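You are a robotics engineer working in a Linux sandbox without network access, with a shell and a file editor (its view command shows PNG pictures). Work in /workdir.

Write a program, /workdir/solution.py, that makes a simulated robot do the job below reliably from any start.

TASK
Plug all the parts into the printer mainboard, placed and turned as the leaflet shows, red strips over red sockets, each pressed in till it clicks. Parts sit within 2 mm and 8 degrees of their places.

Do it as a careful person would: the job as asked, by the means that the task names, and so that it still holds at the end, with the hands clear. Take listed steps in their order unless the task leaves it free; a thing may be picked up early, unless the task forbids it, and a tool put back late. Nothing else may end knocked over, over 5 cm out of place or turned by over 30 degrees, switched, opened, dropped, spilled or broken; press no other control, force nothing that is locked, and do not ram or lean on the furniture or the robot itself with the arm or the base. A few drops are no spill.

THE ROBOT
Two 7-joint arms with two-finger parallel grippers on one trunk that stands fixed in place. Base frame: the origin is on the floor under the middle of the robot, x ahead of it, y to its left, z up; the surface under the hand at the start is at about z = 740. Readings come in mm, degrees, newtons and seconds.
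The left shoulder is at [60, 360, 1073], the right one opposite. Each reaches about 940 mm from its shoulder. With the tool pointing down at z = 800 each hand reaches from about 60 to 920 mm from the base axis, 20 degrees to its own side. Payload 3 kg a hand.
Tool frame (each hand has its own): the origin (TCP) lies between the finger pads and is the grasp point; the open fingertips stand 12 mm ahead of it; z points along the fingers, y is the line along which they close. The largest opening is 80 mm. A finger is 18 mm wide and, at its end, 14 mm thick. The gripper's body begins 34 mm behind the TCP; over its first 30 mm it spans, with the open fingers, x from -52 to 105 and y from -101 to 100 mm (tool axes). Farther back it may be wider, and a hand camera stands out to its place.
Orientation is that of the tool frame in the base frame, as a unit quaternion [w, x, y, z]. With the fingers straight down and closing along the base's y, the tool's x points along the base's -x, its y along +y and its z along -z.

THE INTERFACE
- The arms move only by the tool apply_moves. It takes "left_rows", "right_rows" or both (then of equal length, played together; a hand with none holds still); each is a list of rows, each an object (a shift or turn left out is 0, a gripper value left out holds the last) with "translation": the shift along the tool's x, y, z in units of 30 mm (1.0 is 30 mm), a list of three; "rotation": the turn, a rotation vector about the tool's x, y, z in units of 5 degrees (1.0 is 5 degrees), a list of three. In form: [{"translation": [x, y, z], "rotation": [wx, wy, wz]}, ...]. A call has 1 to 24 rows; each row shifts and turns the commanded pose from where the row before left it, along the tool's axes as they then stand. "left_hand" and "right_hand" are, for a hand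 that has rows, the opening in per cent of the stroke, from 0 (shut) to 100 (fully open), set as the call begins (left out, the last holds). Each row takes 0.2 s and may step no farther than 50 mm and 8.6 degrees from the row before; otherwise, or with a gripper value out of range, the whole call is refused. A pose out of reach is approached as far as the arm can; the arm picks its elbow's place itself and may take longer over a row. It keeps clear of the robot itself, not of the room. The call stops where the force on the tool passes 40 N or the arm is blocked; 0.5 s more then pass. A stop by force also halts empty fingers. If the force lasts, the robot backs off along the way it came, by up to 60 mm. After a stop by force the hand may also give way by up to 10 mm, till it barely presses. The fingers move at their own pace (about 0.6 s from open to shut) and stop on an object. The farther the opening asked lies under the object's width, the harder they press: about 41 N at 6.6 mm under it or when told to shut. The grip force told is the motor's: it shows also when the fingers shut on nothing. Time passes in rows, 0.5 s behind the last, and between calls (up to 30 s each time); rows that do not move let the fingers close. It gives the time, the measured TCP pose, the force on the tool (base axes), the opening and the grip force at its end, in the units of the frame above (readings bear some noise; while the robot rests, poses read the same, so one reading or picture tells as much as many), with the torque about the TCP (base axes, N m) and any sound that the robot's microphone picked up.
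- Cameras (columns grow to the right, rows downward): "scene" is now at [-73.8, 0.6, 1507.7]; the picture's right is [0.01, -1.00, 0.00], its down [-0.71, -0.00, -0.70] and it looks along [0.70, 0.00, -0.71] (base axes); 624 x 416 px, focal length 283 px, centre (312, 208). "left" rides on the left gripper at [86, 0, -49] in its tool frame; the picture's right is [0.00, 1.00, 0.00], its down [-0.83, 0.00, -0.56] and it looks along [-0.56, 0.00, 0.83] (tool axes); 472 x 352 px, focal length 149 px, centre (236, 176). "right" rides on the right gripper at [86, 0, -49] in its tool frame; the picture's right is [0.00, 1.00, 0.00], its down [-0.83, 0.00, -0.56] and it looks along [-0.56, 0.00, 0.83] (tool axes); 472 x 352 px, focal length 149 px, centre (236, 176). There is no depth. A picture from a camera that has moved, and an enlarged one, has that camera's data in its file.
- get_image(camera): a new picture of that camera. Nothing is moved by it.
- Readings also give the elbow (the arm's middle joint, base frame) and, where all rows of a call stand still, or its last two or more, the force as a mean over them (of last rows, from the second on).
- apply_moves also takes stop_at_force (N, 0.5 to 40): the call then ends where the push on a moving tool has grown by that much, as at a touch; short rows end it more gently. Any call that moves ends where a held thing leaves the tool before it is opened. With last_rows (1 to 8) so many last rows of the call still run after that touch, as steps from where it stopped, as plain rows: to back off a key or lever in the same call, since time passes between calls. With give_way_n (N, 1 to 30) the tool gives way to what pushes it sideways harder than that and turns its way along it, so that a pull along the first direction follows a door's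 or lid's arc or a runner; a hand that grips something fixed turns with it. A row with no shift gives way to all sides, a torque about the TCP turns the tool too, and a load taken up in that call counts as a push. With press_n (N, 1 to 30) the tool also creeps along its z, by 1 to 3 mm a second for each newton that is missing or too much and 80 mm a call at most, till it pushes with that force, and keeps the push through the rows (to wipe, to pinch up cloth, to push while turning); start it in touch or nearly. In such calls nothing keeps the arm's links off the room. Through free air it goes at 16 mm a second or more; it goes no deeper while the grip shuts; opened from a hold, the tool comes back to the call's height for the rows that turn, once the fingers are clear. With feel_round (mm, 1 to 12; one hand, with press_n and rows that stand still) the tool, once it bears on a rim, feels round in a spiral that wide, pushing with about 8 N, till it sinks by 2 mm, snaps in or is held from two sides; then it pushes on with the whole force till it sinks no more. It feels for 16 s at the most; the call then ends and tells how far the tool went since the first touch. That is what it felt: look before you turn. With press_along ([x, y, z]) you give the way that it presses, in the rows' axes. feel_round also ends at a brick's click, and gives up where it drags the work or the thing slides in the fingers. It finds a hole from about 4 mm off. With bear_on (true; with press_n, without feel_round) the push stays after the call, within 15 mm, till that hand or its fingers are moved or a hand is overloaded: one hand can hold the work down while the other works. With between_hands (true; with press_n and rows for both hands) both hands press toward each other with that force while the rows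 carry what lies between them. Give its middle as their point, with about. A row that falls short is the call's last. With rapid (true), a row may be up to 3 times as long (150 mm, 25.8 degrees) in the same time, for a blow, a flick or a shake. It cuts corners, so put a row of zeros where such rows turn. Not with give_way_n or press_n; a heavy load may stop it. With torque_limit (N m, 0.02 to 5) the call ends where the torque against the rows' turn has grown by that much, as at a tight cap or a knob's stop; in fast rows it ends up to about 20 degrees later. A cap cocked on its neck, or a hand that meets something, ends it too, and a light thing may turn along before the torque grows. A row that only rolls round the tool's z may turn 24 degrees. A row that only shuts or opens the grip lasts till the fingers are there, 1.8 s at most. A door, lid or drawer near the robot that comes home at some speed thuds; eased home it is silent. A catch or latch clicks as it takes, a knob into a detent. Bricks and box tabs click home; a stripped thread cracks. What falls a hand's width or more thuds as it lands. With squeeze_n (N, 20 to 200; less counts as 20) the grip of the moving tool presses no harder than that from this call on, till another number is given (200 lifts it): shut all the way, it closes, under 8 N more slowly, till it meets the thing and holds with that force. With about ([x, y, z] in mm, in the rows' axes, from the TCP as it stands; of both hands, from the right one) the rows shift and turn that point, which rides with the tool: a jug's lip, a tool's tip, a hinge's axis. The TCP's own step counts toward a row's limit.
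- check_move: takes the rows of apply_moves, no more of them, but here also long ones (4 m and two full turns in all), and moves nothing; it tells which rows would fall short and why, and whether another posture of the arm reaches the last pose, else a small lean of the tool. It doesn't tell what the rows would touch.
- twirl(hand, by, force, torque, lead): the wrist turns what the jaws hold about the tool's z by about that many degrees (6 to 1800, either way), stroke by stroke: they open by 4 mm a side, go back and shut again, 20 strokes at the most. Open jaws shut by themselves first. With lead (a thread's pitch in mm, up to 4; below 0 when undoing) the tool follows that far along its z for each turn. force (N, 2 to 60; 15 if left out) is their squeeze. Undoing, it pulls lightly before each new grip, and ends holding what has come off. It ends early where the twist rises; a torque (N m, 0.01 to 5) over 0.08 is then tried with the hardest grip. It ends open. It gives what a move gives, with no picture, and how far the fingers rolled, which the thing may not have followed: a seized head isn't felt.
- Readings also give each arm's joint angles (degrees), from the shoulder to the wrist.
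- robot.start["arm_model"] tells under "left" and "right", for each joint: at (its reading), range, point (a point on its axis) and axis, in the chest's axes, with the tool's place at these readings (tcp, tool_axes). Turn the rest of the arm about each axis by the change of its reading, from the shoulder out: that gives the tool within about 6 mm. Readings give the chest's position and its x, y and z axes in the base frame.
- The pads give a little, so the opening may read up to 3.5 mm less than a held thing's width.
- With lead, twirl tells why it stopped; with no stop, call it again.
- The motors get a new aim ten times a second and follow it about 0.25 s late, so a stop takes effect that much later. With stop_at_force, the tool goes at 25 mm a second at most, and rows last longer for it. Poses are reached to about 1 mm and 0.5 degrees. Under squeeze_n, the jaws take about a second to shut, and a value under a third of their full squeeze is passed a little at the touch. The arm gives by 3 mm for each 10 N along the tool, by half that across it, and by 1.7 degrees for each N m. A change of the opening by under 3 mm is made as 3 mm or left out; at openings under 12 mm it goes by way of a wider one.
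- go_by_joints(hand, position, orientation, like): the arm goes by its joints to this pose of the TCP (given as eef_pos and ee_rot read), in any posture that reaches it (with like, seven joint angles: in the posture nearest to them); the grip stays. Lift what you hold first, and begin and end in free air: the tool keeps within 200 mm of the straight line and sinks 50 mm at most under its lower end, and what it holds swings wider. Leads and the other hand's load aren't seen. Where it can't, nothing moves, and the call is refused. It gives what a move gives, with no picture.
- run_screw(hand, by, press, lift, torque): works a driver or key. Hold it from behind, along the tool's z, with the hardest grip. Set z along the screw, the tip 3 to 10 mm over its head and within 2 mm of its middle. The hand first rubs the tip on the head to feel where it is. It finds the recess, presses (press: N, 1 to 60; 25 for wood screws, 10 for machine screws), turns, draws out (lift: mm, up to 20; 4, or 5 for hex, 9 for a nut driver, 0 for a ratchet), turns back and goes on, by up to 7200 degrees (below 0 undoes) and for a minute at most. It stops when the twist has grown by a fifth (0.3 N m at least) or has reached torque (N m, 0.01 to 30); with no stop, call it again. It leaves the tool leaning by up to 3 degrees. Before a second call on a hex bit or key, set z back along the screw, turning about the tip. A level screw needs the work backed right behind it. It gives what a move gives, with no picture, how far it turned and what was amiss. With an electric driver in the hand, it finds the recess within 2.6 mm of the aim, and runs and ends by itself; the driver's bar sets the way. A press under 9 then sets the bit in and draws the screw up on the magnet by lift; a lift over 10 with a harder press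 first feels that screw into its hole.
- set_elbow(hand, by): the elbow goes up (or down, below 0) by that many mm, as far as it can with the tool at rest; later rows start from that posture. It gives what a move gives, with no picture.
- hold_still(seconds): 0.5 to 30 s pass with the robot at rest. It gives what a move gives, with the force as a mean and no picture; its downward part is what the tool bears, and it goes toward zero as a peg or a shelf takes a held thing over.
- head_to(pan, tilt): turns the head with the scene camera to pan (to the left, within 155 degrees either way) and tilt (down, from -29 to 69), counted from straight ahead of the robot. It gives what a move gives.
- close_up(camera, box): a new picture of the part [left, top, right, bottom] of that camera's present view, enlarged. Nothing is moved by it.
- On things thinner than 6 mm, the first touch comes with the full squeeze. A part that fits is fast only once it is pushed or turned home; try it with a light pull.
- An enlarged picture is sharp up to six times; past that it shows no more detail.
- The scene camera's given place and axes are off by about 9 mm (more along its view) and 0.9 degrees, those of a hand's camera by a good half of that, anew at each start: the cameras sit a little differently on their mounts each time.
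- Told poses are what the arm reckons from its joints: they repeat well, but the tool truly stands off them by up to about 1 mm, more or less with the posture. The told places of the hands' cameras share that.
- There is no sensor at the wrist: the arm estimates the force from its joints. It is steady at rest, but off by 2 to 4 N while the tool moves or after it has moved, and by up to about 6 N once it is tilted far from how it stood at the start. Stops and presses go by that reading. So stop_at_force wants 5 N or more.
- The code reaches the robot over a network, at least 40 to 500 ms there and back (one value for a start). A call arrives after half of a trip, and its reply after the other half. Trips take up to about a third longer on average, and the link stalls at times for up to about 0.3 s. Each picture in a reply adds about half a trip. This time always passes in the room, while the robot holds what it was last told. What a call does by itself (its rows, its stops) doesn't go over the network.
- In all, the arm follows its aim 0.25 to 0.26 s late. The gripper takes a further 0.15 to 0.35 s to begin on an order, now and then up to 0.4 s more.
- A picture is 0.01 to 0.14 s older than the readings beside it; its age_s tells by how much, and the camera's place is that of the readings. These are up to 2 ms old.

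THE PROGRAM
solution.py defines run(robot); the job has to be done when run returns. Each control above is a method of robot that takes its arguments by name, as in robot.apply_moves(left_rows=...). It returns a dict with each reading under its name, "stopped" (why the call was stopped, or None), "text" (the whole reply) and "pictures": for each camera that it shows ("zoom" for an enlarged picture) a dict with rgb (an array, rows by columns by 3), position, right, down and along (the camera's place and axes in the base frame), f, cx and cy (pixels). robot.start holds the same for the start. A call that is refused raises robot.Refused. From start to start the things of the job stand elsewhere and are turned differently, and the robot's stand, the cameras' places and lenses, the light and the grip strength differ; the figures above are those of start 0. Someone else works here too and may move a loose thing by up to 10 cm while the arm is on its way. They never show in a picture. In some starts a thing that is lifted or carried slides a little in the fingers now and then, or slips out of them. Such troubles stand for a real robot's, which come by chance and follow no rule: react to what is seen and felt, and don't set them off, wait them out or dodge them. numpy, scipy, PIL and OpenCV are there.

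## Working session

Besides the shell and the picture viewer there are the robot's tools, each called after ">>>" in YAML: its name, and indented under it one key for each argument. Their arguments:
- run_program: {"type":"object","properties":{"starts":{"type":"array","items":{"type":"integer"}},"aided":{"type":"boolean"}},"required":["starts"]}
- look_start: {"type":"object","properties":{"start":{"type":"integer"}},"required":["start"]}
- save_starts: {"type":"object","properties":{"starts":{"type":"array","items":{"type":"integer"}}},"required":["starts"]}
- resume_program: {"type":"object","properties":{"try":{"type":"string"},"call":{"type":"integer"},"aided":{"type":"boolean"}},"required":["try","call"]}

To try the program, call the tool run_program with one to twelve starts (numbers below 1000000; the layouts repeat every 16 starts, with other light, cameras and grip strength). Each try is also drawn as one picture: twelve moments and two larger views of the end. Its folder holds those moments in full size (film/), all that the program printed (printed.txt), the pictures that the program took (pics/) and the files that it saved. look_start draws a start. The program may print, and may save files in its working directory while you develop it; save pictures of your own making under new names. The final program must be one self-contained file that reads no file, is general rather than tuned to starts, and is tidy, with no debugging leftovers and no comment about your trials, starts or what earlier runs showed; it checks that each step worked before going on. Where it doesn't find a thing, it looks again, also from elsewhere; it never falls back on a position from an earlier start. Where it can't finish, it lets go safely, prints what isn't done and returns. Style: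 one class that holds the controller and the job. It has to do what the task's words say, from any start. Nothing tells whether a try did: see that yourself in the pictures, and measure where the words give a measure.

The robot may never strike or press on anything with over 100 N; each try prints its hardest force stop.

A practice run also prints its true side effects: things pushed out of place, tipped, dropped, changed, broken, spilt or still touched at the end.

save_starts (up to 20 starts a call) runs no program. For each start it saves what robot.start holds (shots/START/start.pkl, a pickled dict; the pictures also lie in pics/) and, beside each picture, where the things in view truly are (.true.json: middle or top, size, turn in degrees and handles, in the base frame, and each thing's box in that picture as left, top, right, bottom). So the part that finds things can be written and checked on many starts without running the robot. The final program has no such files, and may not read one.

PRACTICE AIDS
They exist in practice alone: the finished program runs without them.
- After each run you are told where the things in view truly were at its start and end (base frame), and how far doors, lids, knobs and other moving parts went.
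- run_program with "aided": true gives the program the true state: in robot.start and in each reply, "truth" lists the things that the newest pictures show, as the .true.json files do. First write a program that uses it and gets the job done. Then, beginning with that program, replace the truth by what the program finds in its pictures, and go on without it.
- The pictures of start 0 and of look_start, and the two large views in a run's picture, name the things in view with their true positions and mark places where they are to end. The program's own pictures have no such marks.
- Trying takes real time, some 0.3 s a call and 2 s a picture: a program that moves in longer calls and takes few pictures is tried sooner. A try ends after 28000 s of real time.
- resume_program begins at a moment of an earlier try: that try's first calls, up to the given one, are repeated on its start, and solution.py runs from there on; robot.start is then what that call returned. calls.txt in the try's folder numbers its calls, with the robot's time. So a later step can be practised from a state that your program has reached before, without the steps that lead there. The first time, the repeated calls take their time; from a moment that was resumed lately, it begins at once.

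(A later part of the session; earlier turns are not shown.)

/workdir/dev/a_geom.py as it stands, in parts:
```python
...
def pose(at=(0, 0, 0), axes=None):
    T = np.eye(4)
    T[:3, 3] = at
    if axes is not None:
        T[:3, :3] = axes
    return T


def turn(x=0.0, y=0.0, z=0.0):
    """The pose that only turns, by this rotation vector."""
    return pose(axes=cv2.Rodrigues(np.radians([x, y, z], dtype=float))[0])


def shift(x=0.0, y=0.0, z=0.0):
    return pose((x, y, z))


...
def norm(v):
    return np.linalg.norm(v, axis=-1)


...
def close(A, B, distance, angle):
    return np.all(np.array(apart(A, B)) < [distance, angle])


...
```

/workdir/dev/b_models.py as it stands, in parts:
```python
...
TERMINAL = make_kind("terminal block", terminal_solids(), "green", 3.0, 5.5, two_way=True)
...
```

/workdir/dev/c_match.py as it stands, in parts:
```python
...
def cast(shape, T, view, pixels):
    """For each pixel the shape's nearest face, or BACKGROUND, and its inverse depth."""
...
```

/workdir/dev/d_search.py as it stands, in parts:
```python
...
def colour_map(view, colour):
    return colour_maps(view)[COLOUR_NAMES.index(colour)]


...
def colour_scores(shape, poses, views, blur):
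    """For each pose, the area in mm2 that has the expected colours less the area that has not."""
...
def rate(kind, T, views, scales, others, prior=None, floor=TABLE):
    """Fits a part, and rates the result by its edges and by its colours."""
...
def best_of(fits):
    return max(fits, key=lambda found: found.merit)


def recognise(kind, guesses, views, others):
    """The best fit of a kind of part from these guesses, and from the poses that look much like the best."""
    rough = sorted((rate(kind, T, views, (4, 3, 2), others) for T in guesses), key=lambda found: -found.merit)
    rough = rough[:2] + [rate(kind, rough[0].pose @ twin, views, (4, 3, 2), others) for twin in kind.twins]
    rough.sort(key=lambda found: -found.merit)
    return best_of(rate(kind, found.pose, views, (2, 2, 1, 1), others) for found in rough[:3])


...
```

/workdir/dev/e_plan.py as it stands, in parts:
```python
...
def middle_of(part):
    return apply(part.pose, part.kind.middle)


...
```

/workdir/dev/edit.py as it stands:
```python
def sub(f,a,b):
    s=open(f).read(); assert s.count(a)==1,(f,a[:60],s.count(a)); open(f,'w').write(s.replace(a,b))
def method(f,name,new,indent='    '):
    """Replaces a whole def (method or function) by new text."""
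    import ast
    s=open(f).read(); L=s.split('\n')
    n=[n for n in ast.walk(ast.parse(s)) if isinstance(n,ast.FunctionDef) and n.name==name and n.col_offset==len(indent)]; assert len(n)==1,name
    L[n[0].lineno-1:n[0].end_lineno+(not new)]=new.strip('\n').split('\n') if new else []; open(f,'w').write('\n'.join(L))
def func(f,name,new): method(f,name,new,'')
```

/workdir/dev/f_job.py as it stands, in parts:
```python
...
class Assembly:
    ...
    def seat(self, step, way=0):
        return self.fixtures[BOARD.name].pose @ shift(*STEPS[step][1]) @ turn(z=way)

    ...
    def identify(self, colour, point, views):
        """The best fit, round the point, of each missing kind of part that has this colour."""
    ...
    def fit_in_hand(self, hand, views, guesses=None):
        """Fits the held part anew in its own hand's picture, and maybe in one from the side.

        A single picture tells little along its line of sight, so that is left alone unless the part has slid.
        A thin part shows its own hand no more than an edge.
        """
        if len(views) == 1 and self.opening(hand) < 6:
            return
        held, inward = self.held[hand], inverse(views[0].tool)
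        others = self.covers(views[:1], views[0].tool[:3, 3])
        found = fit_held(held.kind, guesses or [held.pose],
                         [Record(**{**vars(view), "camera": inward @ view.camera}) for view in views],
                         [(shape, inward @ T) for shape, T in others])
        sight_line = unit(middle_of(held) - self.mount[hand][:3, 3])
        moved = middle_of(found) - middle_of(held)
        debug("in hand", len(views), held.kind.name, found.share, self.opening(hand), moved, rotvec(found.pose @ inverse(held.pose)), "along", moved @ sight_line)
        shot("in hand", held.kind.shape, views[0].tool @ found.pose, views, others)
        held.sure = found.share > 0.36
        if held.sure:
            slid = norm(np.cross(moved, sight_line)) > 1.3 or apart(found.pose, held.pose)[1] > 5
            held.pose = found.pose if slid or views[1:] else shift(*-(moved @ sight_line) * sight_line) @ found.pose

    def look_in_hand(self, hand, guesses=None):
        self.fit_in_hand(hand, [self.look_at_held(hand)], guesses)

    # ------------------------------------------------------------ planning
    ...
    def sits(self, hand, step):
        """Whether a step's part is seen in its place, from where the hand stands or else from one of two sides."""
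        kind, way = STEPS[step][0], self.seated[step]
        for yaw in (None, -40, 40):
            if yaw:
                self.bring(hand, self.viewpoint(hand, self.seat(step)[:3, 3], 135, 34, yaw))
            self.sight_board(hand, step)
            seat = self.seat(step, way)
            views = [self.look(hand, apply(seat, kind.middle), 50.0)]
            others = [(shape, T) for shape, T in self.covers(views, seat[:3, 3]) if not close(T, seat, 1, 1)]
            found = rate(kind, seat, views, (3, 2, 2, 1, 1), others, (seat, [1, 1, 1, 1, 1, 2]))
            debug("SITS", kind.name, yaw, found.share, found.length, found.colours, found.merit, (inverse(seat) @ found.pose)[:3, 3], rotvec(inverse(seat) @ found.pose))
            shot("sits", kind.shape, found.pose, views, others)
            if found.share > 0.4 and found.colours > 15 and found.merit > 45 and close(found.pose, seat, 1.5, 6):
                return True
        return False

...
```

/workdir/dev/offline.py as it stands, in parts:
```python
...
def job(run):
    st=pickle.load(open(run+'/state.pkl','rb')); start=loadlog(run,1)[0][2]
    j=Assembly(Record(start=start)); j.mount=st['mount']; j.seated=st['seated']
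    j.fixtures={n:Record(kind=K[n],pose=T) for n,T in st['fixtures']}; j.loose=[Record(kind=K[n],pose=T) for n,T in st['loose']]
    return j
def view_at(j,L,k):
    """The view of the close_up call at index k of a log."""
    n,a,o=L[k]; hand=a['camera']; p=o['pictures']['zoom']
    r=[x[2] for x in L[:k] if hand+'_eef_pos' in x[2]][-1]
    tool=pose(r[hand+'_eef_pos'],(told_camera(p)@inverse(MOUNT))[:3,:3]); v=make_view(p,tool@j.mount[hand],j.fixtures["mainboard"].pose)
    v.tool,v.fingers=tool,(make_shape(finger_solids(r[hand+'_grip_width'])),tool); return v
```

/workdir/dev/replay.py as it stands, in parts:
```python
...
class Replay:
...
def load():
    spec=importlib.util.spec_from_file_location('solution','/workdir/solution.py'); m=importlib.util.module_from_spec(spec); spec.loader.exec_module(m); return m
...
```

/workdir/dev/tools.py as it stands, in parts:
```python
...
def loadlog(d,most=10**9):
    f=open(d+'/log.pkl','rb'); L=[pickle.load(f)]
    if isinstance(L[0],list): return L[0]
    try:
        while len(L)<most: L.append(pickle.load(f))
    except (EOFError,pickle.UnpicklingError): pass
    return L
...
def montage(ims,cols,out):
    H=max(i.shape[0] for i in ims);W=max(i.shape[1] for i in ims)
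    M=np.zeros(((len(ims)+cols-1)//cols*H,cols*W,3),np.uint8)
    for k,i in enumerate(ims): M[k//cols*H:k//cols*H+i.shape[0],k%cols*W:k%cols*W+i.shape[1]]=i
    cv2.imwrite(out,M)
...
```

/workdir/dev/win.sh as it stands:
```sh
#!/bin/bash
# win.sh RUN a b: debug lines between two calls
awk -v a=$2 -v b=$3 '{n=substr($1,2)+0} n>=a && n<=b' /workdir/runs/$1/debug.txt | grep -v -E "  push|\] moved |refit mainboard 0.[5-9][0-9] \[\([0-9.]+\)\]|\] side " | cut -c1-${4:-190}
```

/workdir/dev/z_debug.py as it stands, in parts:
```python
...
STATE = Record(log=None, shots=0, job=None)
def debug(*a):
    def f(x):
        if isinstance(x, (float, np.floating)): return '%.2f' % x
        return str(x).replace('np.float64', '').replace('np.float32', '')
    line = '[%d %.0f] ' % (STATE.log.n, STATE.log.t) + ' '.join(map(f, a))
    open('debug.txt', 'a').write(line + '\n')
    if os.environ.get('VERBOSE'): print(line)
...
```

```bash
cd /workdir; grep -E "inspect|->" runs/023_start103/debug.txt | sed -n 17,26p | cut -c1-200; sed -n 1,125p dev/d_search.py; cat dev/offline.py
```

```text
[84 128] inspect blue [ 611.95 -105.06  742.54] [('stepper driver', (0.55), 153), ('wireless module', (0.23), 4)]
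[84 128]   -> stepper driver [ 599.63 -104.33  751.22] 104.99
[88 135] inspect blue [727.98  -5.23 750.04] [('stepper driver', (0.57), 227), ('wireless module', (0.2), 3)]
[88 135]   -> stepper driver [731.33 -11.35 747.22] 104.99
[92 143] inspect blue [482.79 -20.38 749.7 ] [('stepper driver', (0.53), 187), ('wireless module', (0.15), 2)]
[92 143]   -> stepper driver [478.26 -15.3  747.22] 104.99
[96 150] inspect blue [ 479.41 -180.17  745.15] [('wireless module', (0.77), 457)]
[96 150]   -> wireless module [ 482.09 -178.38  746.58] 0.00
[101 159] inspect yellow [584.52 227.77 764.82] [('memory card', (0.84), 168)]
[101 159]   -> memory card [585.36 227.99 760.04] 0.02
from b_models import *
from c_match import *
# ---------------------------------------------------------------- finding shapes by their colours

# Ranges of hue, saturation and value, and how much a match counts.
COLOURS = {
    "red": ((343, 372), (0.45, 2), (0.12, 2), 1.0),
    "orange": ((13, 35), (0.62, 2), (0.15, 2), 1.0),
    "yellow": ((39, 66), (0.63, 2), (0.20, 2), 1.0),
    "gold": ((28, 62), (0.56, 2), (0.15, 2), 0.3),
    "green": ((88, 150), (0.30, 2), (0.10, 2), 1.0),
    "board": ((95, 175), (0.25, 2), (0.08, 2), 1.0),
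    "dark": ((110, 175), (0.35, 2), (0.05, 0.55), 1.0),
    "pale": ((85, 165), (0.15, 0.55), (0.30, 2), 1.0),
    "blue": ((190, 250), (0.36, 2), (0.08, 2), 1.0),
    "black": (None, (-1, 0.60), (-1, 0.30), 1.0),
    "grey": (None, (-1, 0.24), (0.25, 2), 0.7),
    "metal": (None, (-1, 0.28), (-1, 2), 0.7),
}
COLOUR_NAMES = list(COLOURS)
ALIKE = {"gold": ("yellow", "orange"), "green": ("mark",)}


def sphere_points(count):
    z = 1 - (2 * np.arange(count) + 1) / count
    angle = np.arange(count) * np.pi * (3 - np.sqrt(5))
    return np.c_[np.sqrt(1 - z ** 2) * np.cos(angle), np.sqrt(1 - z ** 2) * np.sin(angle), z]


DIRECTIONS = sphere_points(200)


def colour_maps(view):
    """For each colour, how surely each pixel has it; on the board, only what is brighter than it counts as green."""
    if "colours" not in view.cache:
        smooth = cv2.GaussianBlur(view.rgb, (0, 0), 0.7) / 255
        hue, saturation, value = cv2.split(cv2.cvtColor(np.clip(smooth, 0, 1), cv2.COLOR_RGB2HSV))

        def within(x, span, soft):
            return np.clip(0.5 + np.minimum(x - span[0], span[1] - x) / soft, 0, 1)

        maps = []
        for hues, saturations, values, _ in COLOURS.values():
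            sure = within(saturation, saturations, 0.12) * within(value, values, 0.1)
            if hues:
                sure *= within(wrap(hue - np.mean(hues)) + np.mean(hues), hues, 6)
            maps.append(sure)
        black = maps[COLOUR_NAMES.index("black")]
        black[:] = np.maximum(black, within(value, (-1, 0.17), 0.06))
        if view.board is not None:
            green = maps[COLOUR_NAMES.index("green")]
            rows, columns = np.nonzero(green)
            flat = apply(inverse(view.board), on_level(view, np.c_[columns, rows], TABLE + 12))[:, :2]
            on_board = tuple(np.c_[rows, columns][np.all(np.abs(flat) < BOARD.half + 4, 1)].T)
            if len(on_board[0]):
                green[on_board] *= within(value[on_board], (1.5 * np.median(value[on_board]), 2), 0.06)
        view.cache["colours"] = np.array(maps, np.float32)
    return view.cache["colours"]


def colour_map(view, colour):
    return colour_maps(view)[COLOUR_NAMES.index(colour)]


def evidence(view, blur, doubt):
    """For each colour, what it says for a pose that a pixel should have it; a common colour says little."""
    key = ("evidence", blur, doubt)
    if key not in view.cache:
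        layers = []
        for sure, (*_, weight) in zip(colour_maps(view), COLOURS.values()):
            layer = weight * (sure * (1 - sure.mean()) - doubt * (1 - sure))
            layers.append(cv2.copyMakeBorder(cv2.GaussianBlur(layer, (0, 0), blur), 1, 1, 1, 1, cv2.BORDER_CONSTANT))
        view.cache[key] = np.array(layers)
    return view.cache[key]


def surface(shape, count=700):
    """Points on the shape's skin with their colours, and the area each shows toward each direction."""
    if not hasattr(shape, "skin"):
        random = np.random.default_rng(0)
        triangles, faces = [], []
        for cloud, own in zip(shape.clouds, shape.ranges):
            hull = ConvexHull(cloud)
            triangles.append(cloud[hull.simplices])
            faces.append(own.start + np.argmax(hull.equations[:, :3] @ shape.planes[own, :3].T, 1))
        triangles, faces = np.vstack(triangles), np.concatenate(faces)
        areas = norm(np.cross(triangles[:, 1] - triangles[:, 0], triangles[:, 2] - triangles[:, 0])) / 2
        chosen = np.searchsorted(np.cumsum(areas), (np.arange(2 * count) + 0.5) / (2 * count) * areas.sum())
        points = np.einsum("nk,nkc->nc", random.dirichlet([1, 1, 1], len(chosen)), triangles[chosen])
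        normals = shape.planes[faces[chosen], :3]
        shown = np.maximum(DIRECTIONS @ normals.T, 0) * areas.sum() / len(chosen)
        for own in shape.ranges:
            height = (points + 0.003 * normals) @ shape.planes[own, :3].T + shape.planes[own, 3]
            for row, slope in zip(shown, DIRECTIONS @ shape.planes[own, :3].T + 1e-9):
                row *= (-height[:, slope < 0] / slope[slope < 0]).max(1, initial=0) >= (
                    -height[:, slope > 0] / slope[slope > 0]).min(1)
        keep = shown.mean(0) > 0.15 * shown.mean()
        colours = np.array([COLOUR_NAMES.index(name.split()[0]) for name in shape.colours[faces[chosen]]])
        shape.skin = Record(points=points[keep].astype(np.float32), colours=colours[keep],
                            shown=shown[:, keep].astype(np.float32), middle=points.mean(0))
    return shape.skin


def shown_areas(skin, poses, view):
    toward = view.camera[:3, 3] - poses[:, :3, :3] @ skin.middle - poses[:, :3, 3]
    return skin.shown[np.argmax(np.einsum("kij,ki->kj", poses[:, :3, :3], toward) @ DIRECTIONS.T, 1)]


def colour_scores(shape, poses, views, blur):
    """For each pose, the area in mm2 that has the expected colours less the area that has not."""
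    skin = surface(shape)
    total = np.zeros(len(poses))
    for view in views:
        to_pixels = (view.lens @ (inverse(view.camera) @ poses)[:, :3]).astype(np.float32)
        distance = norm(apply(poses[0], skin.middle) - view.camera[:3, 3])
        layers = evidence(view, max(0.5 * round(2 * blur * view.lens[0, 0] / distance), 0.5), shape.doubt)
        for chunk in np.array_split(np.arange(len(poses)), 1 + len(poses) // 400):
            q = to_pixels[chunk, :, :3] @ skin.points.T + to_pixels[chunk, :, 3:]
            depth = np.maximum(q[:, 2], 1)
            u = np.clip(q[:, 0] / depth + 1.5, 0, layers.shape[2] - 1).astype(int)
            v = np.clip(q[:, 1] / depth + 1.5, 0, layers.shape[1] - 1).astype(int)
            total[chunk] += (layers[skin.colours, v, u] * shown_areas(skin, poses[chunk], view)).sum(1)
    return total / len(views)


"""offline.job(RUN): an Assembly with the saved state of a run, for planning tests."""
import pickle
from tools import loadlog
from f_job import *
import f_job
f_job.debug=lambda *a:None; f_job.shot=lambda *a:None
np.set_printoptions(precision=2,suppress=True,linewidth=200)
K={k.name:k for k in KINDS+[BOARD,LEAFLET,DRIVER_TRAY,FUSE_TRAY]}
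def job(run):
    st=pickle.load(open(run+'/state.pkl','rb')); start=loadlog(run,1)[0][2]
    j=Assembly(Record(start=start)); j.mount=st['mount']; j.seated=st['seated']
    j.fixtures={n:Record(kind=K[n],pose=T) for n,T in st['fixtures']}; j.loose=[Record(kind=K[n],pose=T) for n,T in st['loose']]
    return j
def view_at(j,L,k):
    """The view of the close_up call at index k of a log."""
    n,a,o=L[k]; hand=a['camera']; p=o['pictures']['zoom']
    r=[x[2] for x in L[:k] if hand+'_eef_pos' in x[2]][-1]
    tool=pose(r[hand+'_eef_pos'],(told_camera(p)@inverse(MOUNT))[:3,:3]); v=make_view(p,tool@j.mount[hand],j.fixtures["mainboard"].pose)
    v.tool,v.fingers=tool,(make_shape(finger_solids(r[hand+'_grip_width'])),tool); return v
```

```bash
cd /workdir; cat dev/pics.py; cat dev/z_debug.py
```

```text
"""pics.py RUN call...: montage of the pictures taken at/just before these call numbers -> /tmp/m.png"""
import sys; from tools import *
L=loadlog(sys.argv[1]); ims=[]
for a in sys.argv[2:]:
    lo,hi=(map(int,a.split('-')) if '-' in a else (int(a),int(a)))
    for k in range(lo-1,hi):
        if L[k][0]=='close_up':
            im=np.ascontiguousarray(L[k][2]['pictures']['zoom']['rgb'][::-1,::-1,::-1]); cv2.putText(im,'%d %s'%(k+1,L[k][1]['camera']),(3,16),0,.55,(255,0,255),2); ims.append(im)
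if len(ims)>6: ims=[cv2.resize(i,None,fx=.75,fy=.75,interpolation=cv2.INTER_AREA) for i in ims]
montage(ims[:16],4 if len(ims)>6 else 3,'/tmp/m.png')
import pickle, time, traceback, os
np.set_printoptions(precision=2, suppress=True, linewidth=220)
class Log:
    def __init__(s, robot):
        s._r = robot; s.start = robot.start; s.Refused = robot.Refused; s.n = 0; s.t = robot.start.get('time', 0)
        s.f = open('log.pkl', 'wb'); s.add('start', {}, robot.start)
    def add(s, *entry): pickle.dump(entry, s.f); s.n += 1
    def __getattr__(s, n):
        def f(**k):
            o = getattr(s._r, n)(**k); s.add(n, k, o); s.t = o.get('time', s.t); return o
        return f
STATE = Record(log=None, shots=0, job=None)
def debug(*a):
    def f(x):
        if isinstance(x, (float, np.floating)): return '%.2f' % x
        return str(x).replace('np.float64', '').replace('np.float32', '')
    line = '[%d %.0f] ' % (STATE.log.n, STATE.log.t) + ' '.join(map(f, a))
    open('debug.txt', 'a').write(line + '\n')
    if os.environ.get('VERBOSE'): print(line)
def debug_reply(r):
    if r.get('stopped') or r.get('heard'): debug('REPLY', r.get('heard'), (r.get('stopped') or '')[:160])
def shot(name, shape, T, views, others=()):
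    n = STATE.log.n
    for v in views:
        P = edge_samples(shape, T, v, 2.5, others).pixels
        im = v.rgb[:, :, ::-1].astype('u1')
        for u, w in P.round().astype(int): im[w, u] = (255, 0, 255)
        if len(P) and np.ptp(P, axis=0).max() > 260: im = cv2.resize(cv2.copyMakeBorder(im, 60, 60, 0, 0, 0), (260, 260), interpolation=cv2.INTER_AREA); im = cv2.copyMakeBorder(im, 0, 92, 0, 212, 0); P = np.array([[0, 0]])
        c = np.clip(((P.min(0) + P.max(0)) / 2 if len(P) else np.array([236, 176])).astype(int), 130, [342, 222])
        im = np.ascontiguousarray(im[c[1] - 130:c[1] + 130, c[0] - 130:c[0] + 130][::-1, ::-1])
        cv2.putText(im, '%d %s' % (n, name), (2, 12), 0, .45, (0, 0, 0), 3); cv2.putText(im, '%d %s' % (n, name), (2, 12), 0, .45, (255, 255, 255), 1)
        os.makedirs('shots', exist_ok=True); STATE.shots += 1; cv2.imwrite('shots/%04d_%03d.jpg' % (n, STATE.shots), im, [1, 92])
def save_all():
    STATE.log.f.close(); j = STATE.job
    dump = lambda t: (t.kind.name, t.pose)
    pickle.dump(dict(mount=j.mount, fixtures=[dump(t) for t in j.fixtures.values()], loose=[dump(t) for t in j.loose],
                     seated=j.seated), open('state.pkl', 'wb'))
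    import resource; debug('MEMORY', resource.getrusage(resource.RUSAGE_SELF).ru_maxrss // 1024, 'cpu', time.process_time())
def run(robot):
    STATE.log = Log(robot); STATE.job = Assembly(STATE.log)
    try:
        (experiment if 'experiment' in globals() else Assembly.run)(STATE.job)
    except BaseException:
        print(traceback.format_exc()[-700:]); debug(traceback.format_exc())
    finally:
        save_all()
```

```bash
cd /workdir; python3 dev/pics.py runs/023_start103 81-84 264-272 277-295 329
```

```text
(no output)
```

View /tmp/m.png

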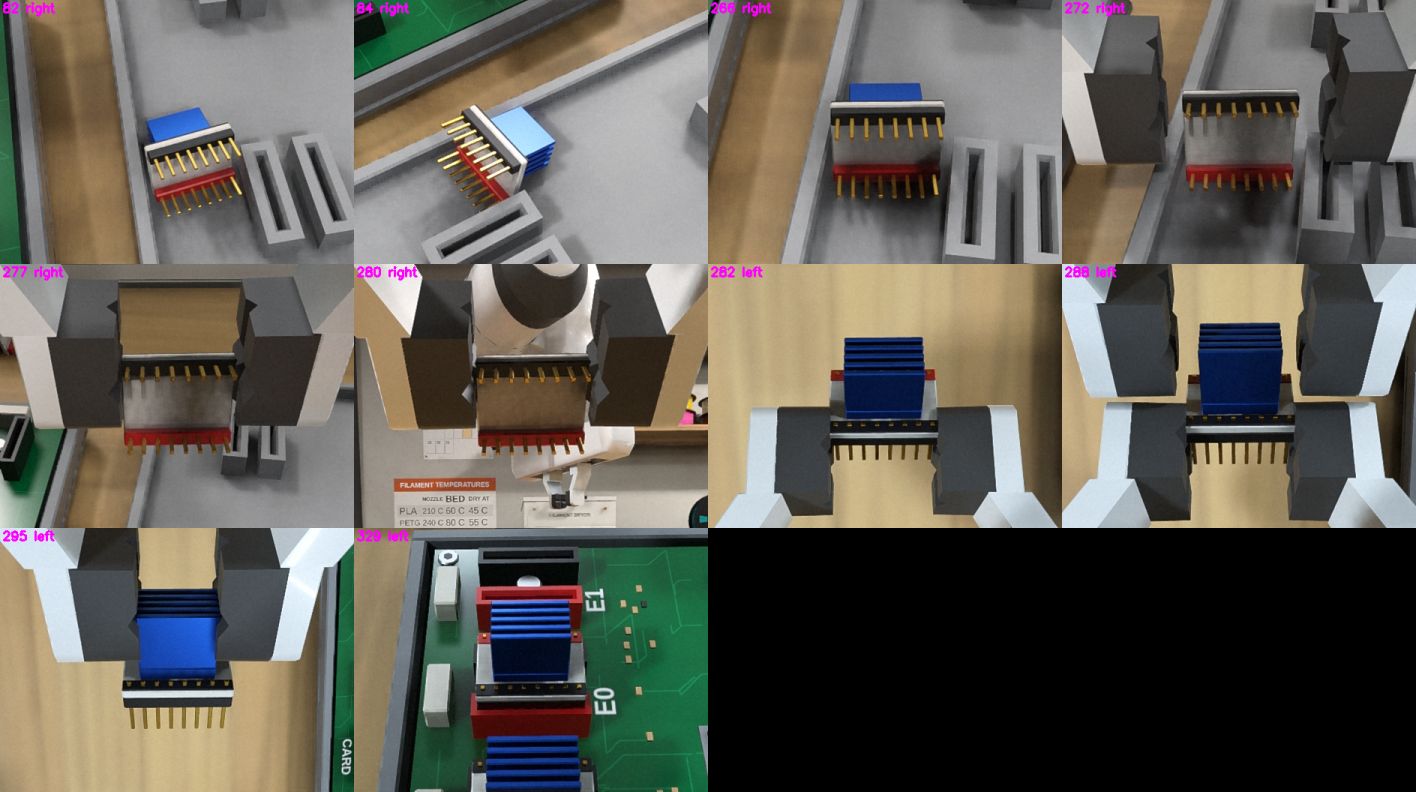

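```bash
cd /workdir; cat dev/replay.py; nproc; grep MEMORY runs/023_*/debug.txt; sed -n '/^def search(/,/^def rate/p' dev/d_search.py
```

```text
"""replay.py RUN_DIR: runs solution.py (dev build) on the recorded replies; output goes to /tmp/replay."""
import sys,os,pickle,importlib.util
import numpy as np
class End(BaseException): pass
class Replay:
    class Refused(Exception): pass
    def __init__(s,log): s.log=log; s.start=log[0][2]; s.k=0
    def __getattr__(s,n):
        def f(**k):
            s.k+=1
            if s.k>=len(s.log) or s.log[s.k][0]!=n: raise End('diverged at %d: %s'%(s.k,n))
            return s.log[s.k][2]
        return f
def load():
    spec=importlib.util.spec_from_file_location('solution','/workdir/solution.py'); m=importlib.util.module_from_spec(spec); spec.loader.exec_module(m); return m
if __name__=='__main__':
    from tools import loadlog; log=loadlog(sys.argv[1]); os.makedirs('/tmp/replay',exist_ok=True); os.chdir('/tmp/replay'); os.environ['VERBOSE']='1'
    load().run(Replay(log))
2
runs/023_start100/debug.txt:[2911 4638] MEMORY 267 cpu 705.61
runs/023_start101/debug.txt:[1201 1636] MEMORY 274 cpu 155.12
runs/023_start103/debug.txt:[1074 1442] MEMORY 270 cpu 129.79
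runs/023_start104/debug.txt:[1060 1760] MEMORY 268 cpu 122.64
runs/023_start105/debug.txt:[1043 1467] MEMORY 269 cpu 122.24
runs/023_start106/debug.txt:[1228 1838] MEMORY 269 cpu 146.79
runs/023_start107/debug.txt:[1075 1407] MEMORY 272 cpu 122.78
runs/023_start98/debug.txt:[1033 1551] MEMORY 274 cpu 124.35
def search(kind, colour, centre, views, keep):
    """Likely poses of a part whose colour is seen round the centre: lying in each of its ways, or turned anyhow."""
    skin = surface(kind.shape)
    main = skin.colours == COLOUR_NAMES.index(colour)
    lying = [np.array([(turn(z=yaw) @ rest)[:3, :3] for yaw in range(0, 360, 10)]) for rest in kind.rests]
    found = []
    for turns, count, tilt in [(TURNS, keep, 9)] + [(turns, 2, 0) for turns in lying]:
        poses = np.tile(np.eye(4), (len(turns), 1, 1))
        poses[:, :3, :3], poses[:, :3, 3] = turns, centre
        areas = sum(shown_areas(skin, poses, view)[:, main] for view in views) + 1e-6
        poses[:, :3, 3] -= np.einsum("kij,kj->ki", turns, areas @ skin.points[main] / areas.sum(1, keepdims=True))
        scores = colour_scores(kind.shape, poses, views, 1.0)
        for _ in range(count):
            best = np.argmax(scores)
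            scores[np.einsum("kij,ij->k", turns, turns[best]) > 1 + 2 * np.cos(np.radians(40))] = -np.inf
            found.append(climb(kind.shape, poses[best], views, [1.5] * 3 + [tilt, tilt, 9], 0.6, rounds=7, tries=60))
    return [T for T, _ in sorted(found, key=lambda entry: -entry[1])[:keep]]


def search_standing(fixture, views, middle, reach, yaws):
    """The poses on the table, within reach of the middle, where a fixture's colours agree best."""
    steps = np.arange(-reach, reach + 1, 20.0)
    spots = np.array([(middle[0] + x, middle[1] + y, TABLE) for x in steps[np.abs(steps) < 330] for y in steps])
    poses = np.array([turn(z=yaw) for yaw in yaws]).repeat(len(spots), 0)
    poses[:, :3, 3] = np.tile(spots, (len(yaws), 1))
    scores = colour_scores(fixture.whole, poses, views, 8.0)
    found = []
    for _ in range(3):
        best = poses[np.argmax(scores)]
        scores[norm(poses[:, :3, 3] - best[:3, 3]) < 70] = -np.inf
        found.append(climb(fixture.whole, best, views, [8, 8, 0, 0, 0, 4], 2.0))
    return [T for T, _ in sorted(found, key=lambda entry: -entry[1])]


def fit_standing(fixture, T, views, scales, others=(), play=0.5):
    """Fits a fixture that stands level on the table, give or take the play in mm and degrees."""
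    level = pose([*T[:2, 3], TABLE], turn(z=heading(T[:, 0]))[:3, :3])
    return fit(fixture.shape, T, views, scales, others, (level, [20, 20, 2 * play, play / 3, play / 3, 10]))


def rate(kind, T, views, scales, others, prior=None, floor=TABLE):
```

```bash
cd /workdir/dev; cat > way.py <<'EOF'
"""way.py RUN: replays a run, and logs own vs. turned colour scores at each fit of a one-way part."""
import sys,os,pickle
from replay import *
from tools import loadlog
run=os.path.abspath(sys.argv[1]); log=loadlog(run); d='/tmp/replay_'+os.path.basename(run); os.makedirs(d,exist_ok=True); os.chdir(d)
m=load(); out=[]
def shot(name,shape,T,views,others=()):
    for k in (m.DRIVER,m.WIRELESS,m.CARD):
        if k.shape is shape:
            s=m.colour_scores(shape,np.array([T,T@m.turn(z=180)]),views,0.3)
            out.append((m.STATE.log.n,name,k.name,len(views),s, T, [m.Record(rgb=v.rgb.astype('u1'),camera=v.camera,lens=v.lens,board=v.board) for v in views],[(None,U) for _,U in others]))
m.shot=shot
m.run(Replay(log))
pickle.dump([o[:6]+([vars(v) for v in o[6]],) for o in out],open('/tmp/way_%s.pkl'%os.path.basename(run),'wb'))
for name in ('inspect','again','in hand','sits'):
    for k in ('stepper driver','wireless module','memory card'):
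        print(name,k[:4],' '.join('%.0f'%(o[4][0]-o[4][1]) for o in out if o[1]==name and o[2]==k))
EOF
(timeout 500 python3 way.py ../runs/023_start103 2>&1 | tail -13 | cut -c1-220 > /tmp/w1.txt &  timeout 500 python3 way.py ../runs/023_start106 2>&1 | tail -13 | cut -c1-220 > /tmp/w2.txt; wait); cat /tmp/w1.txt /tmp/w2.txt
```

```text
All parts are plugged in.
inspect step 76 91 -86 108 81 65
inspect wire 361 353
inspect memo 236
again step 106 85 109 81 172 61 78 79 -141 -101 -109 -67 60 58 172 1 79 74
again wire 14 330 119
again memo -8 -19
in hand step 65 39 48 72 39 45 102 73 67 88 93 -115 -101 -79 -71 -67 63 59 68 61 93 89
in hand wire 116 169 164
in hand memo 13 17
sits step 85 84 102 -89 100 84 89 81 -70 108
sits wire 342 376
sits memo 13 104 64
All parts are plugged in.
inspect step 63 114 97 75 99
inspect wire 253 362
inspect memo 220 237
again step 113 88 111 70 162 103 76 58 172 72 95 94 102 94 92 69
again wire 341 354 352 215
again memo 3 3
in hand step 67 41 39 78 40 31 82 72 61 41 48 84 80 88 79 84 136 109 55 60 57
in hand wire 263 204 169 173
in hand memo 19 8
sits step 91 94 96 105 94 78 106 49 26 95
sits wire 350 379
sits memo -3 63
```

```bash
cd /workdir/dev; cat > /tmp/e3.py <<'EOF'
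from edit import *
sub('d_search.py','''    return best_of(rate(kind, found.pose, views, (2, 2, 1, 1), others) for found in rough[:3])
''','''    best = best_of(rate(kind, found.pose, views, (2, 2, 1, 1), others) for found in rough[:3])
    if wrong_way_round(kind, best.pose, views):
        return best_of([best, rate(kind, best.pose @ turn(z=180), views, (2, 2, 1, 1), others)])
    return best
''')
sub('d_search.py','''def recognise(kind''','''def wrong_way_round(kind, T, views):
    """Whether a part that has only one right way round shows the colours of the other way."""
    own, turned = colour_scores(kind.shape, np.array([T, T @ turn(z=180)]), views, 0.3)
    return len(kind.ways) == 1 and turned > own + 30


def recognise(kind''')
f='f_job.py'
sub(f,'''            held.pose = found.pose if slid or views[1:] else shift(*-(moved @ sight_line) * sight_line) @ found.pose
''','''            held.pose = found.pose if slid or views[1:] else shift(*-(moved @ sight_line) * sight_line) @ found.pose
            if wrong_way_round(held.kind, views[0].tool @ found.pose, views):
                held.pose = held.pose @ turn(z=180)
                raise RuntimeError(f"the {held.kind.name} is held the other way round")
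''')
sub(f,'''found.merit > 45 and close(found.pose, seat, 1.5, 6):
                return True
''','''found.merit > 45 and close(found.pose, seat, 1.5, 6):
                return not wrong_way_round(kind, found.pose, views)
''')
EOF
PYTHONPATH=.:$PYTHONPATH python3 /tmp/e3.py; cd ..; dev/win.sh 023_start100 835 930 | grep -v -E "elbow|refit|moved|fixtures|rough" | head -40;  dev/win.sh 023_start100 1225 1290 | grep -v -E "elbow|refit|moved|fixtures|rough" | head -30; dev/win.sh 023_start100 1433 1570 | grep -v -E "elbow|refit|moved|fixtures|rough" | head -40
```

```text
[836 1157] again terminal block 0.78 270.72 [0.81 0.07 0.29] [-0.65 -0.09  0.13]
[841 1165] approached [0.58 0.49 0.3 ]
[842 1165] again terminal block 0.68 184.35 [-0.31 -0.86  1.09] [0.08 0.27 0.22]
[844 1167] gripped 12.10 13.12 31.10 [ 2.  -1.2 -1.8]
[849 1175] in hand 1 terminal block 0.83 12.10 [-0.6   0.04  0.32] [ 0.3  -0.01  0.06] along 0.67
[849 1175] PLUG terminal block right 8 180 20
[856 1183] in hand 2 terminal block 0.76 12.10 [-0.6   0.05  0.46] [-0.01 -0.1  -0.43] along 0.75
[857 1186] REPLY None stopped in row 6 (right hand): the held thing left the tool; the commanded pose is now the measured one
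[857 1186] SETBACK advance Run the terminal block met something over its socket
[882 1240] inspect green [613.09 114.61 774.12] [('terminal block', (0.19), 12)]
[913 1283] inspect green [611.88 113.82 770.63] [('terminal block', (0.27), 22)]
[917 1288] inspect green [615.08 117.11 772.03] [('terminal block', (0.28), 25)]
[921 1293] inspect green [612.65 113.05 769.42] [('terminal block', (0.24), 14)]
[926 1304] inspect green [600.9  18.1 750. ] [('terminal block', (0.31), 4)]
[926 1304] SETBACK advance Run no terminal block is found that can be taken
[1229 1791] approached [ 0.66  0.09 -0.76]
[1230 1791] again yellow fuse 0.69 106.36 [ 0.19 -0.29 -0.26] [0.22 0.19 0.05]
[1232 1793] gripped 17.40 18.70 31.80 [ 0.5 -0.8  2.2]
[1235 1796] in hand 1 yellow fuse 0.60 17.40 [ 1.26 -0.12 -0.84] [-0.01 -0.17  0.11] along -1.52
[1235 1796] PASS yellow fuse left -0.59 [-0.42 -0.75 -0.5 ]
[1236 1798] REPLY None stopped in row 5 (left hand): the held thing left the tool; the commanded pose is now the measured one
[1236 1798] SETBACK advance Run a move was stopped: stopped in row 5 (left hand): the held thing left the tool; the commanded pose is now the measured one
[1259 1847] inspect yellow [690.65  84.95 750.  ] [('yellow fuse', 0.0, 0)]
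[1289 1890] inspect yellow [687.13  91.71 759.98] [('yellow fuse', (0.53), 76)]
[1289 1890]   -> yellow fuse [689.93  89.23 757.2 ] 102.85
[1289 1890] SETBACK advance Run no yellow fuse is found that can be taken
[1480 2239] inspect yellow [690.16  91.61 755.39] [('yellow fuse', (0.63), 129)]
[1480 2239]   -> yellow fuse [690.31  88.79 757.15] 105.83
[1480 2239] PICK yellow fuse [690.31  88.79 757.15] left 1.07 33.09 [-10.32   7.59  -7.91] [ 0.2  -0.87  0.44] [-0.27  0.07 -0.96]
[1483 2248] again yellow fuse 0.60 143.14 [ 0.48 -0.39  0.02] [0.18 0.12 0.31]
[1488 2257] approached [ 0.12  0.36 -1.45]
[1489 2257] again yellow fuse 0.51 44.57 [-0.23  0.23 -0.21] [0.28 0.32 0.24]
[1491 2259] gripped 0.00 20.27 23.00 [2.8 0.  7. ]
[1493 2262] SETBACK advance Run the fingers missed the yellow fuse
[1517 2312] inspect yellow [688.42  94.26 751.65] [('yellow fuse', (0.67), 126)]
[1517 2312]   -> yellow fuse [687.98  92.91 755.74] 93.27
[1517 2312] SETBACK advance Run no yellow fuse is found that can be taken
[1566 2401] inspect yellow [684.13  94.56 760.43] [('yellow fuse', (0.67), 100)]
[1566 2401]   -> yellow fuse [687.41  92.89 755.58] 91.76
[1566 2401] SETBACK advance Run no yellow fuse is found that can be taken
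```

```bash
cd /workdir; python3 dev/pics.py runs/023_start100 879-882 910-913 1143-1146 1477-1483 1489 1514-1517 1563-1566
```

```text
(no output)
```

View /tmp/m.png

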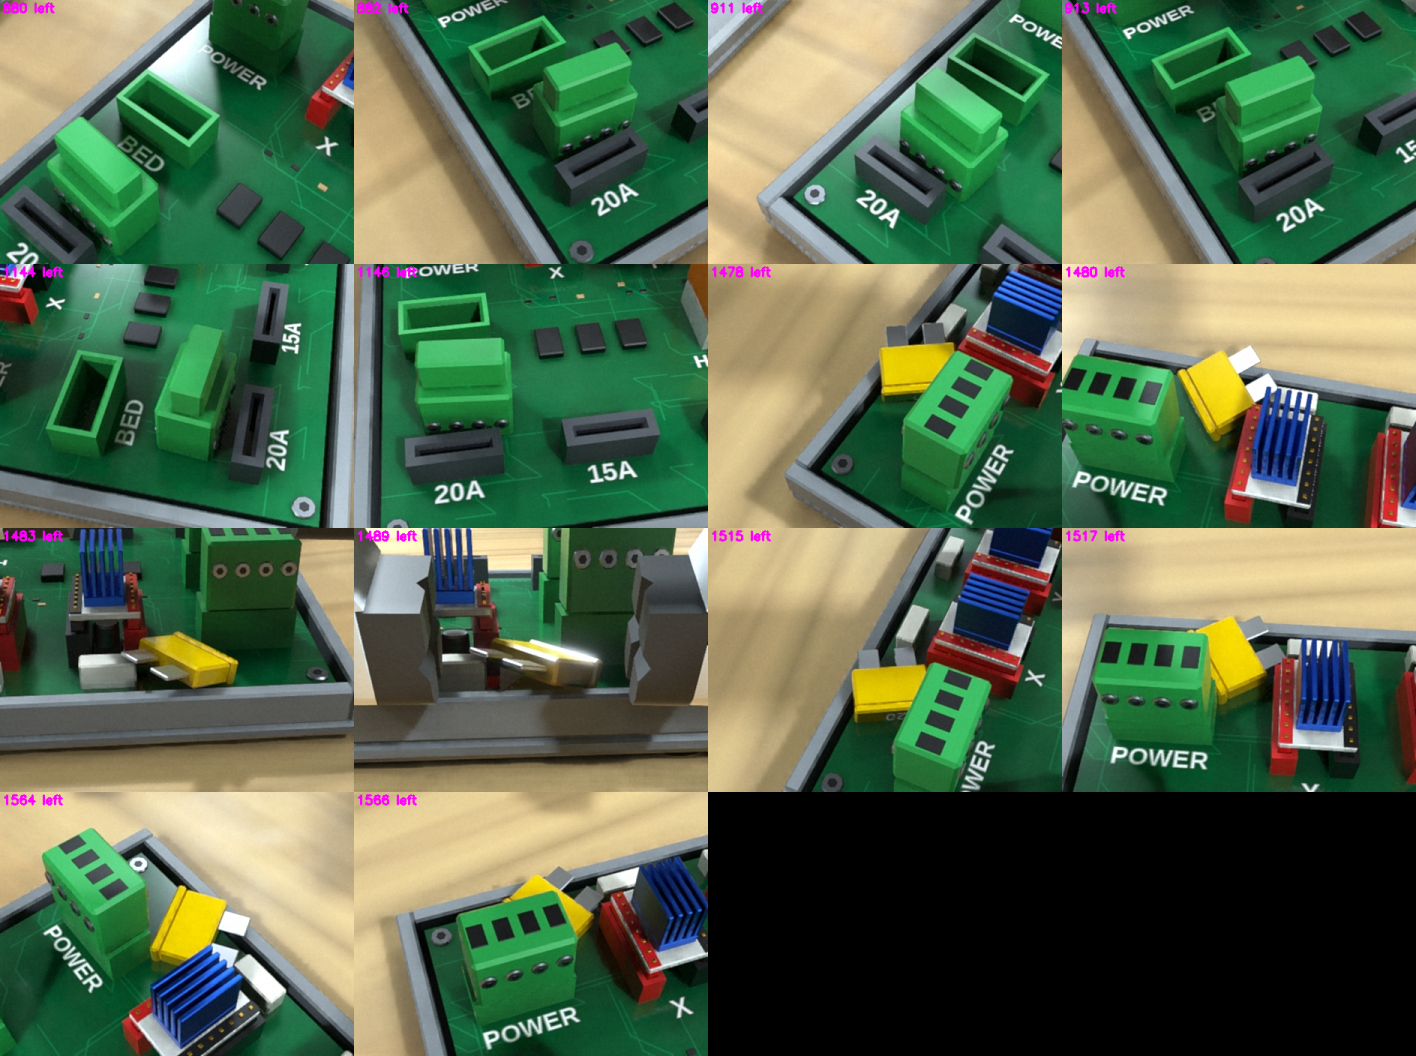

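```bash
cd /workdir/dev; sed -n 110,150p b_models.py; sed -n 167,181p b_models.py; cat > /tmp/hue.py <<'EOF'
from tools import *
from offline import *
import glob
for run in sorted(glob.glob('/workdir/runs/02[013]_start*'))[::2]:
    try: j=job(run)
    except Exception as e: continue
    L=loadlog(run); txt=open(run+'/debug.txt').read()
    import re
    ks=[int(k) for k in re.findall(r'\[(\d+) \d+\] SITS terminal',txt)][-2:]
    for k in ks[:1]:
        v=view_at(j,L,k-1)
        hsv=cv2.cvtColor(np.clip(cv2.GaussianBlur(v.rgb,(0,0),.7)/255,0,1),cv2.COLOR_RGB2HSV)
        px=np.argwhere(np.ones(v.rgb.shape[:2]))[::7,::-1].astype(float)
        T=np.zeros(len(px),bool)
        for s in (7,8):
            f=cast(TERMINAL.shape,j.seat(s),v,px)[0]; T|=(f>=0)&(TERMINAL.shape.colours[f]=='green')
        h=hsv[px[:,1].astype(int),px[:,0].astype(int)]
        g=(h[:,0]>88)&(h[:,0]<175)&(h[:,1]>.3)
        B=g&~T
        print(run[-12:],'term hue',np.percentile(h[T&g,0],[10,50,90]).round(),'val',np.percentile(h[T&g,2],[10,50,90]).round(2),'| board hue',np.percentile(h[B,0],[25,50,90]).round(),'val',np.percentile(h[B,2],[10,50,90]).round(2))
EOF
PYTHONPATH=.:$PYTHONPATH python3 /tmp/hue.py 2>&1 | head -20
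```

```text
        place = [at[0] + x, at[1], 0]
        solids += [(colour, box(slot[0] + 2 * wall, slot[1] + 2 * wall, (floor, at[2])) + place),
                   (f"black slot in {colour}", box(*slot, (at[2], at[2] + 0.01)) + place)]
    return solids


def walls(length, width, height):
    return [("grey wall", corners + offset) for side in (-1, 1) for corners, offset in (
        (box(3.8, width, (0, height)), [side * (length - 3.8) / 2, 0, 0]),
        (box(length - 7.6, 3.8, (0, height)), [0, side * (width - 3.8) / 2, 0]))]


def make_fixture(name, solids, plain, holders=(), spacing=1.5):
    """A thing that stands on the table; its plain solids have no edges that are worth fitting."""
    *half, floor = plain[0][1].max(0) if holders else (0, 0, 0)
    return Record(name=name, shape=make_shape(solids), whole=make_shape(solids + plain, 0.1), holders=holders,
                  half=np.array(half), floor=floor,
                  cloud=point_cloud([s for s in solids + plain if "slot" not in s[0]], spacing))


def make_board():
    solids = walls(195.7, 125.7, 13.7) + [("black", box(13.9, 13.9, (12, 13.4)) + [30, -8, 0])]
    solids += [("black", box(6.45, 9.05, (12, 13.9)) + [x, -8, 0]) for x in (-49, -38, -27)]
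    for kind, at in STEPS:
        colours = {RELAY.name: ["grey white"] * 2, TERMINAL.name: ["green"], CARD.name: ["grey metal"]}
        if any(kind is fuse for fuse in FUSES):
            solids += sockets(kind, at, 12, 2.0, ["black holder"])
        else:
            solids += sockets(kind, at, 12, 1.22, colours.get(kind.name, ["red", "black"]))
        if kind is DRIVER:
            solids.append(("grey white", box(12.1, 5.1, (12, 17.4)) + [at[0], 52.5, 0]))
    return make_fixture("mainboard", solids, [("board", box(188.1, 118.1, (0, 12)))], STEPS)


def make_tray(name, holders):
    solids = walls(200, 160, 8.7)
    for kind, at in holders:
        solids += sockets(kind, at, 4, 2.6, ["grey holder"] * 2)
    return make_fixture(name, solids, [("grey floor", box(192.4, 152.4, (0, 4)))], holders)


BOARD, LEAFLET = make_board(), make_leaflet()
DRIVER_TRAY = make_tray("driver tray", [(WIRELESS if (x, y) == (62, -38) else DRIVER, (x, y, 12.4))
                                        for x in (-62, 0, 62) for y in (-38, 38)])
FUSE_TRAY = make_tray("fuse tray", [(TERMINAL, (-62, 45, 14.4)), (TERMINAL, (0, 45, 14.4)), (RELAY, (62, 45, 12.4)),
                                    (FUSES[0], (-62, -40, 13)), (FUSES[1], (-31, 2, 13)), (FUSES[2], (0, -40, 13)),
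                                    (CARD, (62, -40, 16))])


def finger_solids(opening):
    """The two fingers as the cameras see them, in the tool's frame."""
    outlines = [("black", [(0, -5.6), (0, 9.75), (9.37, 9.75), (9.37, -5.6)]),
                ("grey", [(9.37, -5.6), (9.37, 9.75), (14.2, 9.75), (14.4, -5.6)]),
                ("grey", [(8.1, -5.6), (14.4, -5.6), (26.9, -22), (18.6, -22)])]
    return [(colour, np.array([(x, side * (y + opening / 2), z) for x in (-8.9, 8.9) for y, z in outline]))
            for colour, outline in outlines for side in (-1, 1)]
/020_start70 term hue [137. 138. 140.] val [0.41 0.58 0.74] | board hue [141. 145. 149.] val [0.22 0.32 0.47]
/020_start85 term hue [128. 132. 134.] val [0.26 0.39 0.57] | board hue [133. 136. 143.] val [0.13 0.2  0.28]
/020_start91 term hue [128. 131. 132.] val [0.44 0.7  0.78] | board hue [132. 136. 143.] val [0.23 0.33 0.45]
/020_start93 term hue [137. 139. 140.] val [0.36 0.66 0.75] | board hue [143. 146. 149.] val [0.18 0.31 0.39]
021_start100 term hue [136. 138. 140.] val [0.4  0.72 0.86] | board hue [142. 145. 148.] val [0.23 0.36 0.46]
021_start102 term hue [135. 137. 138.] val [0.32 0.62 0.68] | board hue [141. 144. 147.] val [0.18 0.3  0.37]
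/021_start96 term hue [131. 132. 133.] val [0.37 0.45 0.67] | board hue [138. 141. 144.] val [0.21 0.3  0.36]
023_start100 term hue [136. 138. 140.] val [0.39 0.71 0.81] | board hue [141. 145. 149.] val [0.18 0.32 0.42]
023_start103 term hue [136. 139. 140.] val [0.3  0.57 0.69] | board hue [142. 146. 149.] val [0.17 0.28 0.36]
023_start105 term hue [124. 131. 134.] val [0.3  0.39 0.64] | board hue [134. 138. 145.] val [0.12 0.25 0.34]
023_start107 term hue [135. 137. 138.] val [0.37 0.62 0.69] | board hue [140. 143. 147.] val [0.2  0.28 0.37]
```

```bash
cd /workdir/dev; grep -E "inspect green" ../runs/023_start100/debug.txt | cut -c1-120; cat > t_term.py <<'EOF'
from tools import *
from offline import *
import re,time
run='/workdir/runs/023_start100'; j=job(run); L=loadlog(run,1200)
j.seated={s:w for s,w in j.seated.items() if s<8}; j.loose=[]; j.fixtures_known=True
ims=[]
for k,p in re.findall(r'\[(\d+) \d+\] inspect green \[([^\]]*)\]',open(run+'/debug.txt').read()):
    k=int(k); p=np.array(p.split(),float)
    if k<870 or k>1150 or norm(p[:2]-[613,115])>20: continue
    ks=[i for i in range(k-6,k) if L[i][0]=='close_up'][-2:]
    views=[view_at(j,L,i) for i in ks]; t=time.time()
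    f=[f for f in j.identify('green',p,views) if f.kind is TERMINAL][0]
    print(k,p,round(f.share,2),round(f.merit),middle_of(f),f.pose[2,:3],'%.1fs'%(time.time()-t))
    if len(ims)<6: ims+=[cv2.cvtColor((255*colour_map(v,'green')[::-1,::-1]).astype('u1'),cv2.COLOR_GRAY2BGR) for v in views[-1:]]
montage(ims,3,'/tmp/m.png')
EOF
python3 t_term.py | head -20
```

```text
[51 74] inspect green [503.51 270.07 745.55] [('terminal block', (0.75), 321)]
[63 93] inspect green [859.37 312.49 746.39] [('terminal block', (0.7), 281)]
[882 1240] inspect green [613.09 114.61 774.12] [('terminal block', (0.19), 12)]
[913 1283] inspect green [611.88 113.82 770.63] [('terminal block', (0.27), 22)]
[917 1288] inspect green [615.08 117.11 772.03] [('terminal block', (0.28), 25)]
[921 1293] inspect green [612.65 113.05 769.42] [('terminal block', (0.24), 14)]
[926 1304] inspect green [600.9  18.1 750. ] [('terminal block', (0.31), 4)]
[976 1390] inspect green [614.66 112.58 764.12] [('terminal block', (0.29), 22)]
[980 1395] inspect green [614.91 112.96 765.53] [('terminal block', (0.22), 10)]
[1029 1480] inspect green [622.66 107.14 750.  ] [('terminal block', (0.26), 6)]
[1033 1485] inspect green [611.86 117.4  770.37] [('terminal block', (0.26), 14)]
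[1037 1490] inspect green [613.46 114.66 773.13] [('terminal block', (0.2), 14)]
[1041 1495] inspect green [613.03 114.92 775.92] [('terminal block', (0.21), 14)]
[1046 1506] inspect green [600.52  17.75 750.  ] [('terminal block', (0.32), 4)]
[1095 1593] inspect green [614.24 115.8  774.47] [('terminal block', (0.19), 8)]
[1099 1598] inspect green [613.52 113.7  768.28] [('terminal block', (0.22), 12)]
[1146 1679] inspect green [614.27 114.09 763.63] [('terminal block', (0.56), 82)]
882 [613.09 114.61 774.12] 0.19 12 [614.51 116.44 768.71] [-0.24 -0.58 -0.78] 1.0s
913 [611.88 113.82 770.63] 0.27 23 [615.89 114.38 765.64] [ 0.11 -0.53 -0.84] 0.8s
917 [615.08 117.11 772.03] 0.28 24 [616.73 115.78 763.78] [-0.   -0.42 -0.91] 0.8s
921 [612.65 113.05 769.42] 0.23 14 [616.94 113.83 764.25] [ 0.14 -0.55 -0.82] 0.8s
976 [614.66 112.58 764.12] 0.29 22 [619.38 114.88 764.39] [-0.03  0.43 -0.9 ] 0.8s
980 [614.91 112.96 765.53] 0.22 10 [619.77 111.53 762.06] [-0.18  0.42 -0.89] 0.8s
1029 [622.66 107.14 750.  ] 0.31 5 [629.6  101.01 749.26] [-0.69 -0.65 -0.33] 0.6s
1033 [611.86 117.4  770.37] 0.25 13 [616.86 117.65 765.06] [-0.83  0.53  0.18] 0.8s
1037 [613.46 114.66 773.13] 0.21 15 [614.83 117.48 767.16] [ 0.08 -0.47 -0.88] 0.8s
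1041 [613.03 114.92 775.92] 0.21 13 [615.08 117.06 768.05] [ 0.28 -0.59 -0.76] 0.8s
1095 [614.24 115.8  774.47] 0.19 8 [618.47 113.38 772.28] [-0.59  0.57  0.57] 0.7s
1099 [613.52 113.7  768.28] 0.21 10 [615.9  113.82 765.51] [-0.18 -0.54 -0.83] 0.8s
1146 [614.27 114.09 763.63] 0.54 80 [614.61 116.39 763.61] [ 0.  0. -1.] 0.8s
```

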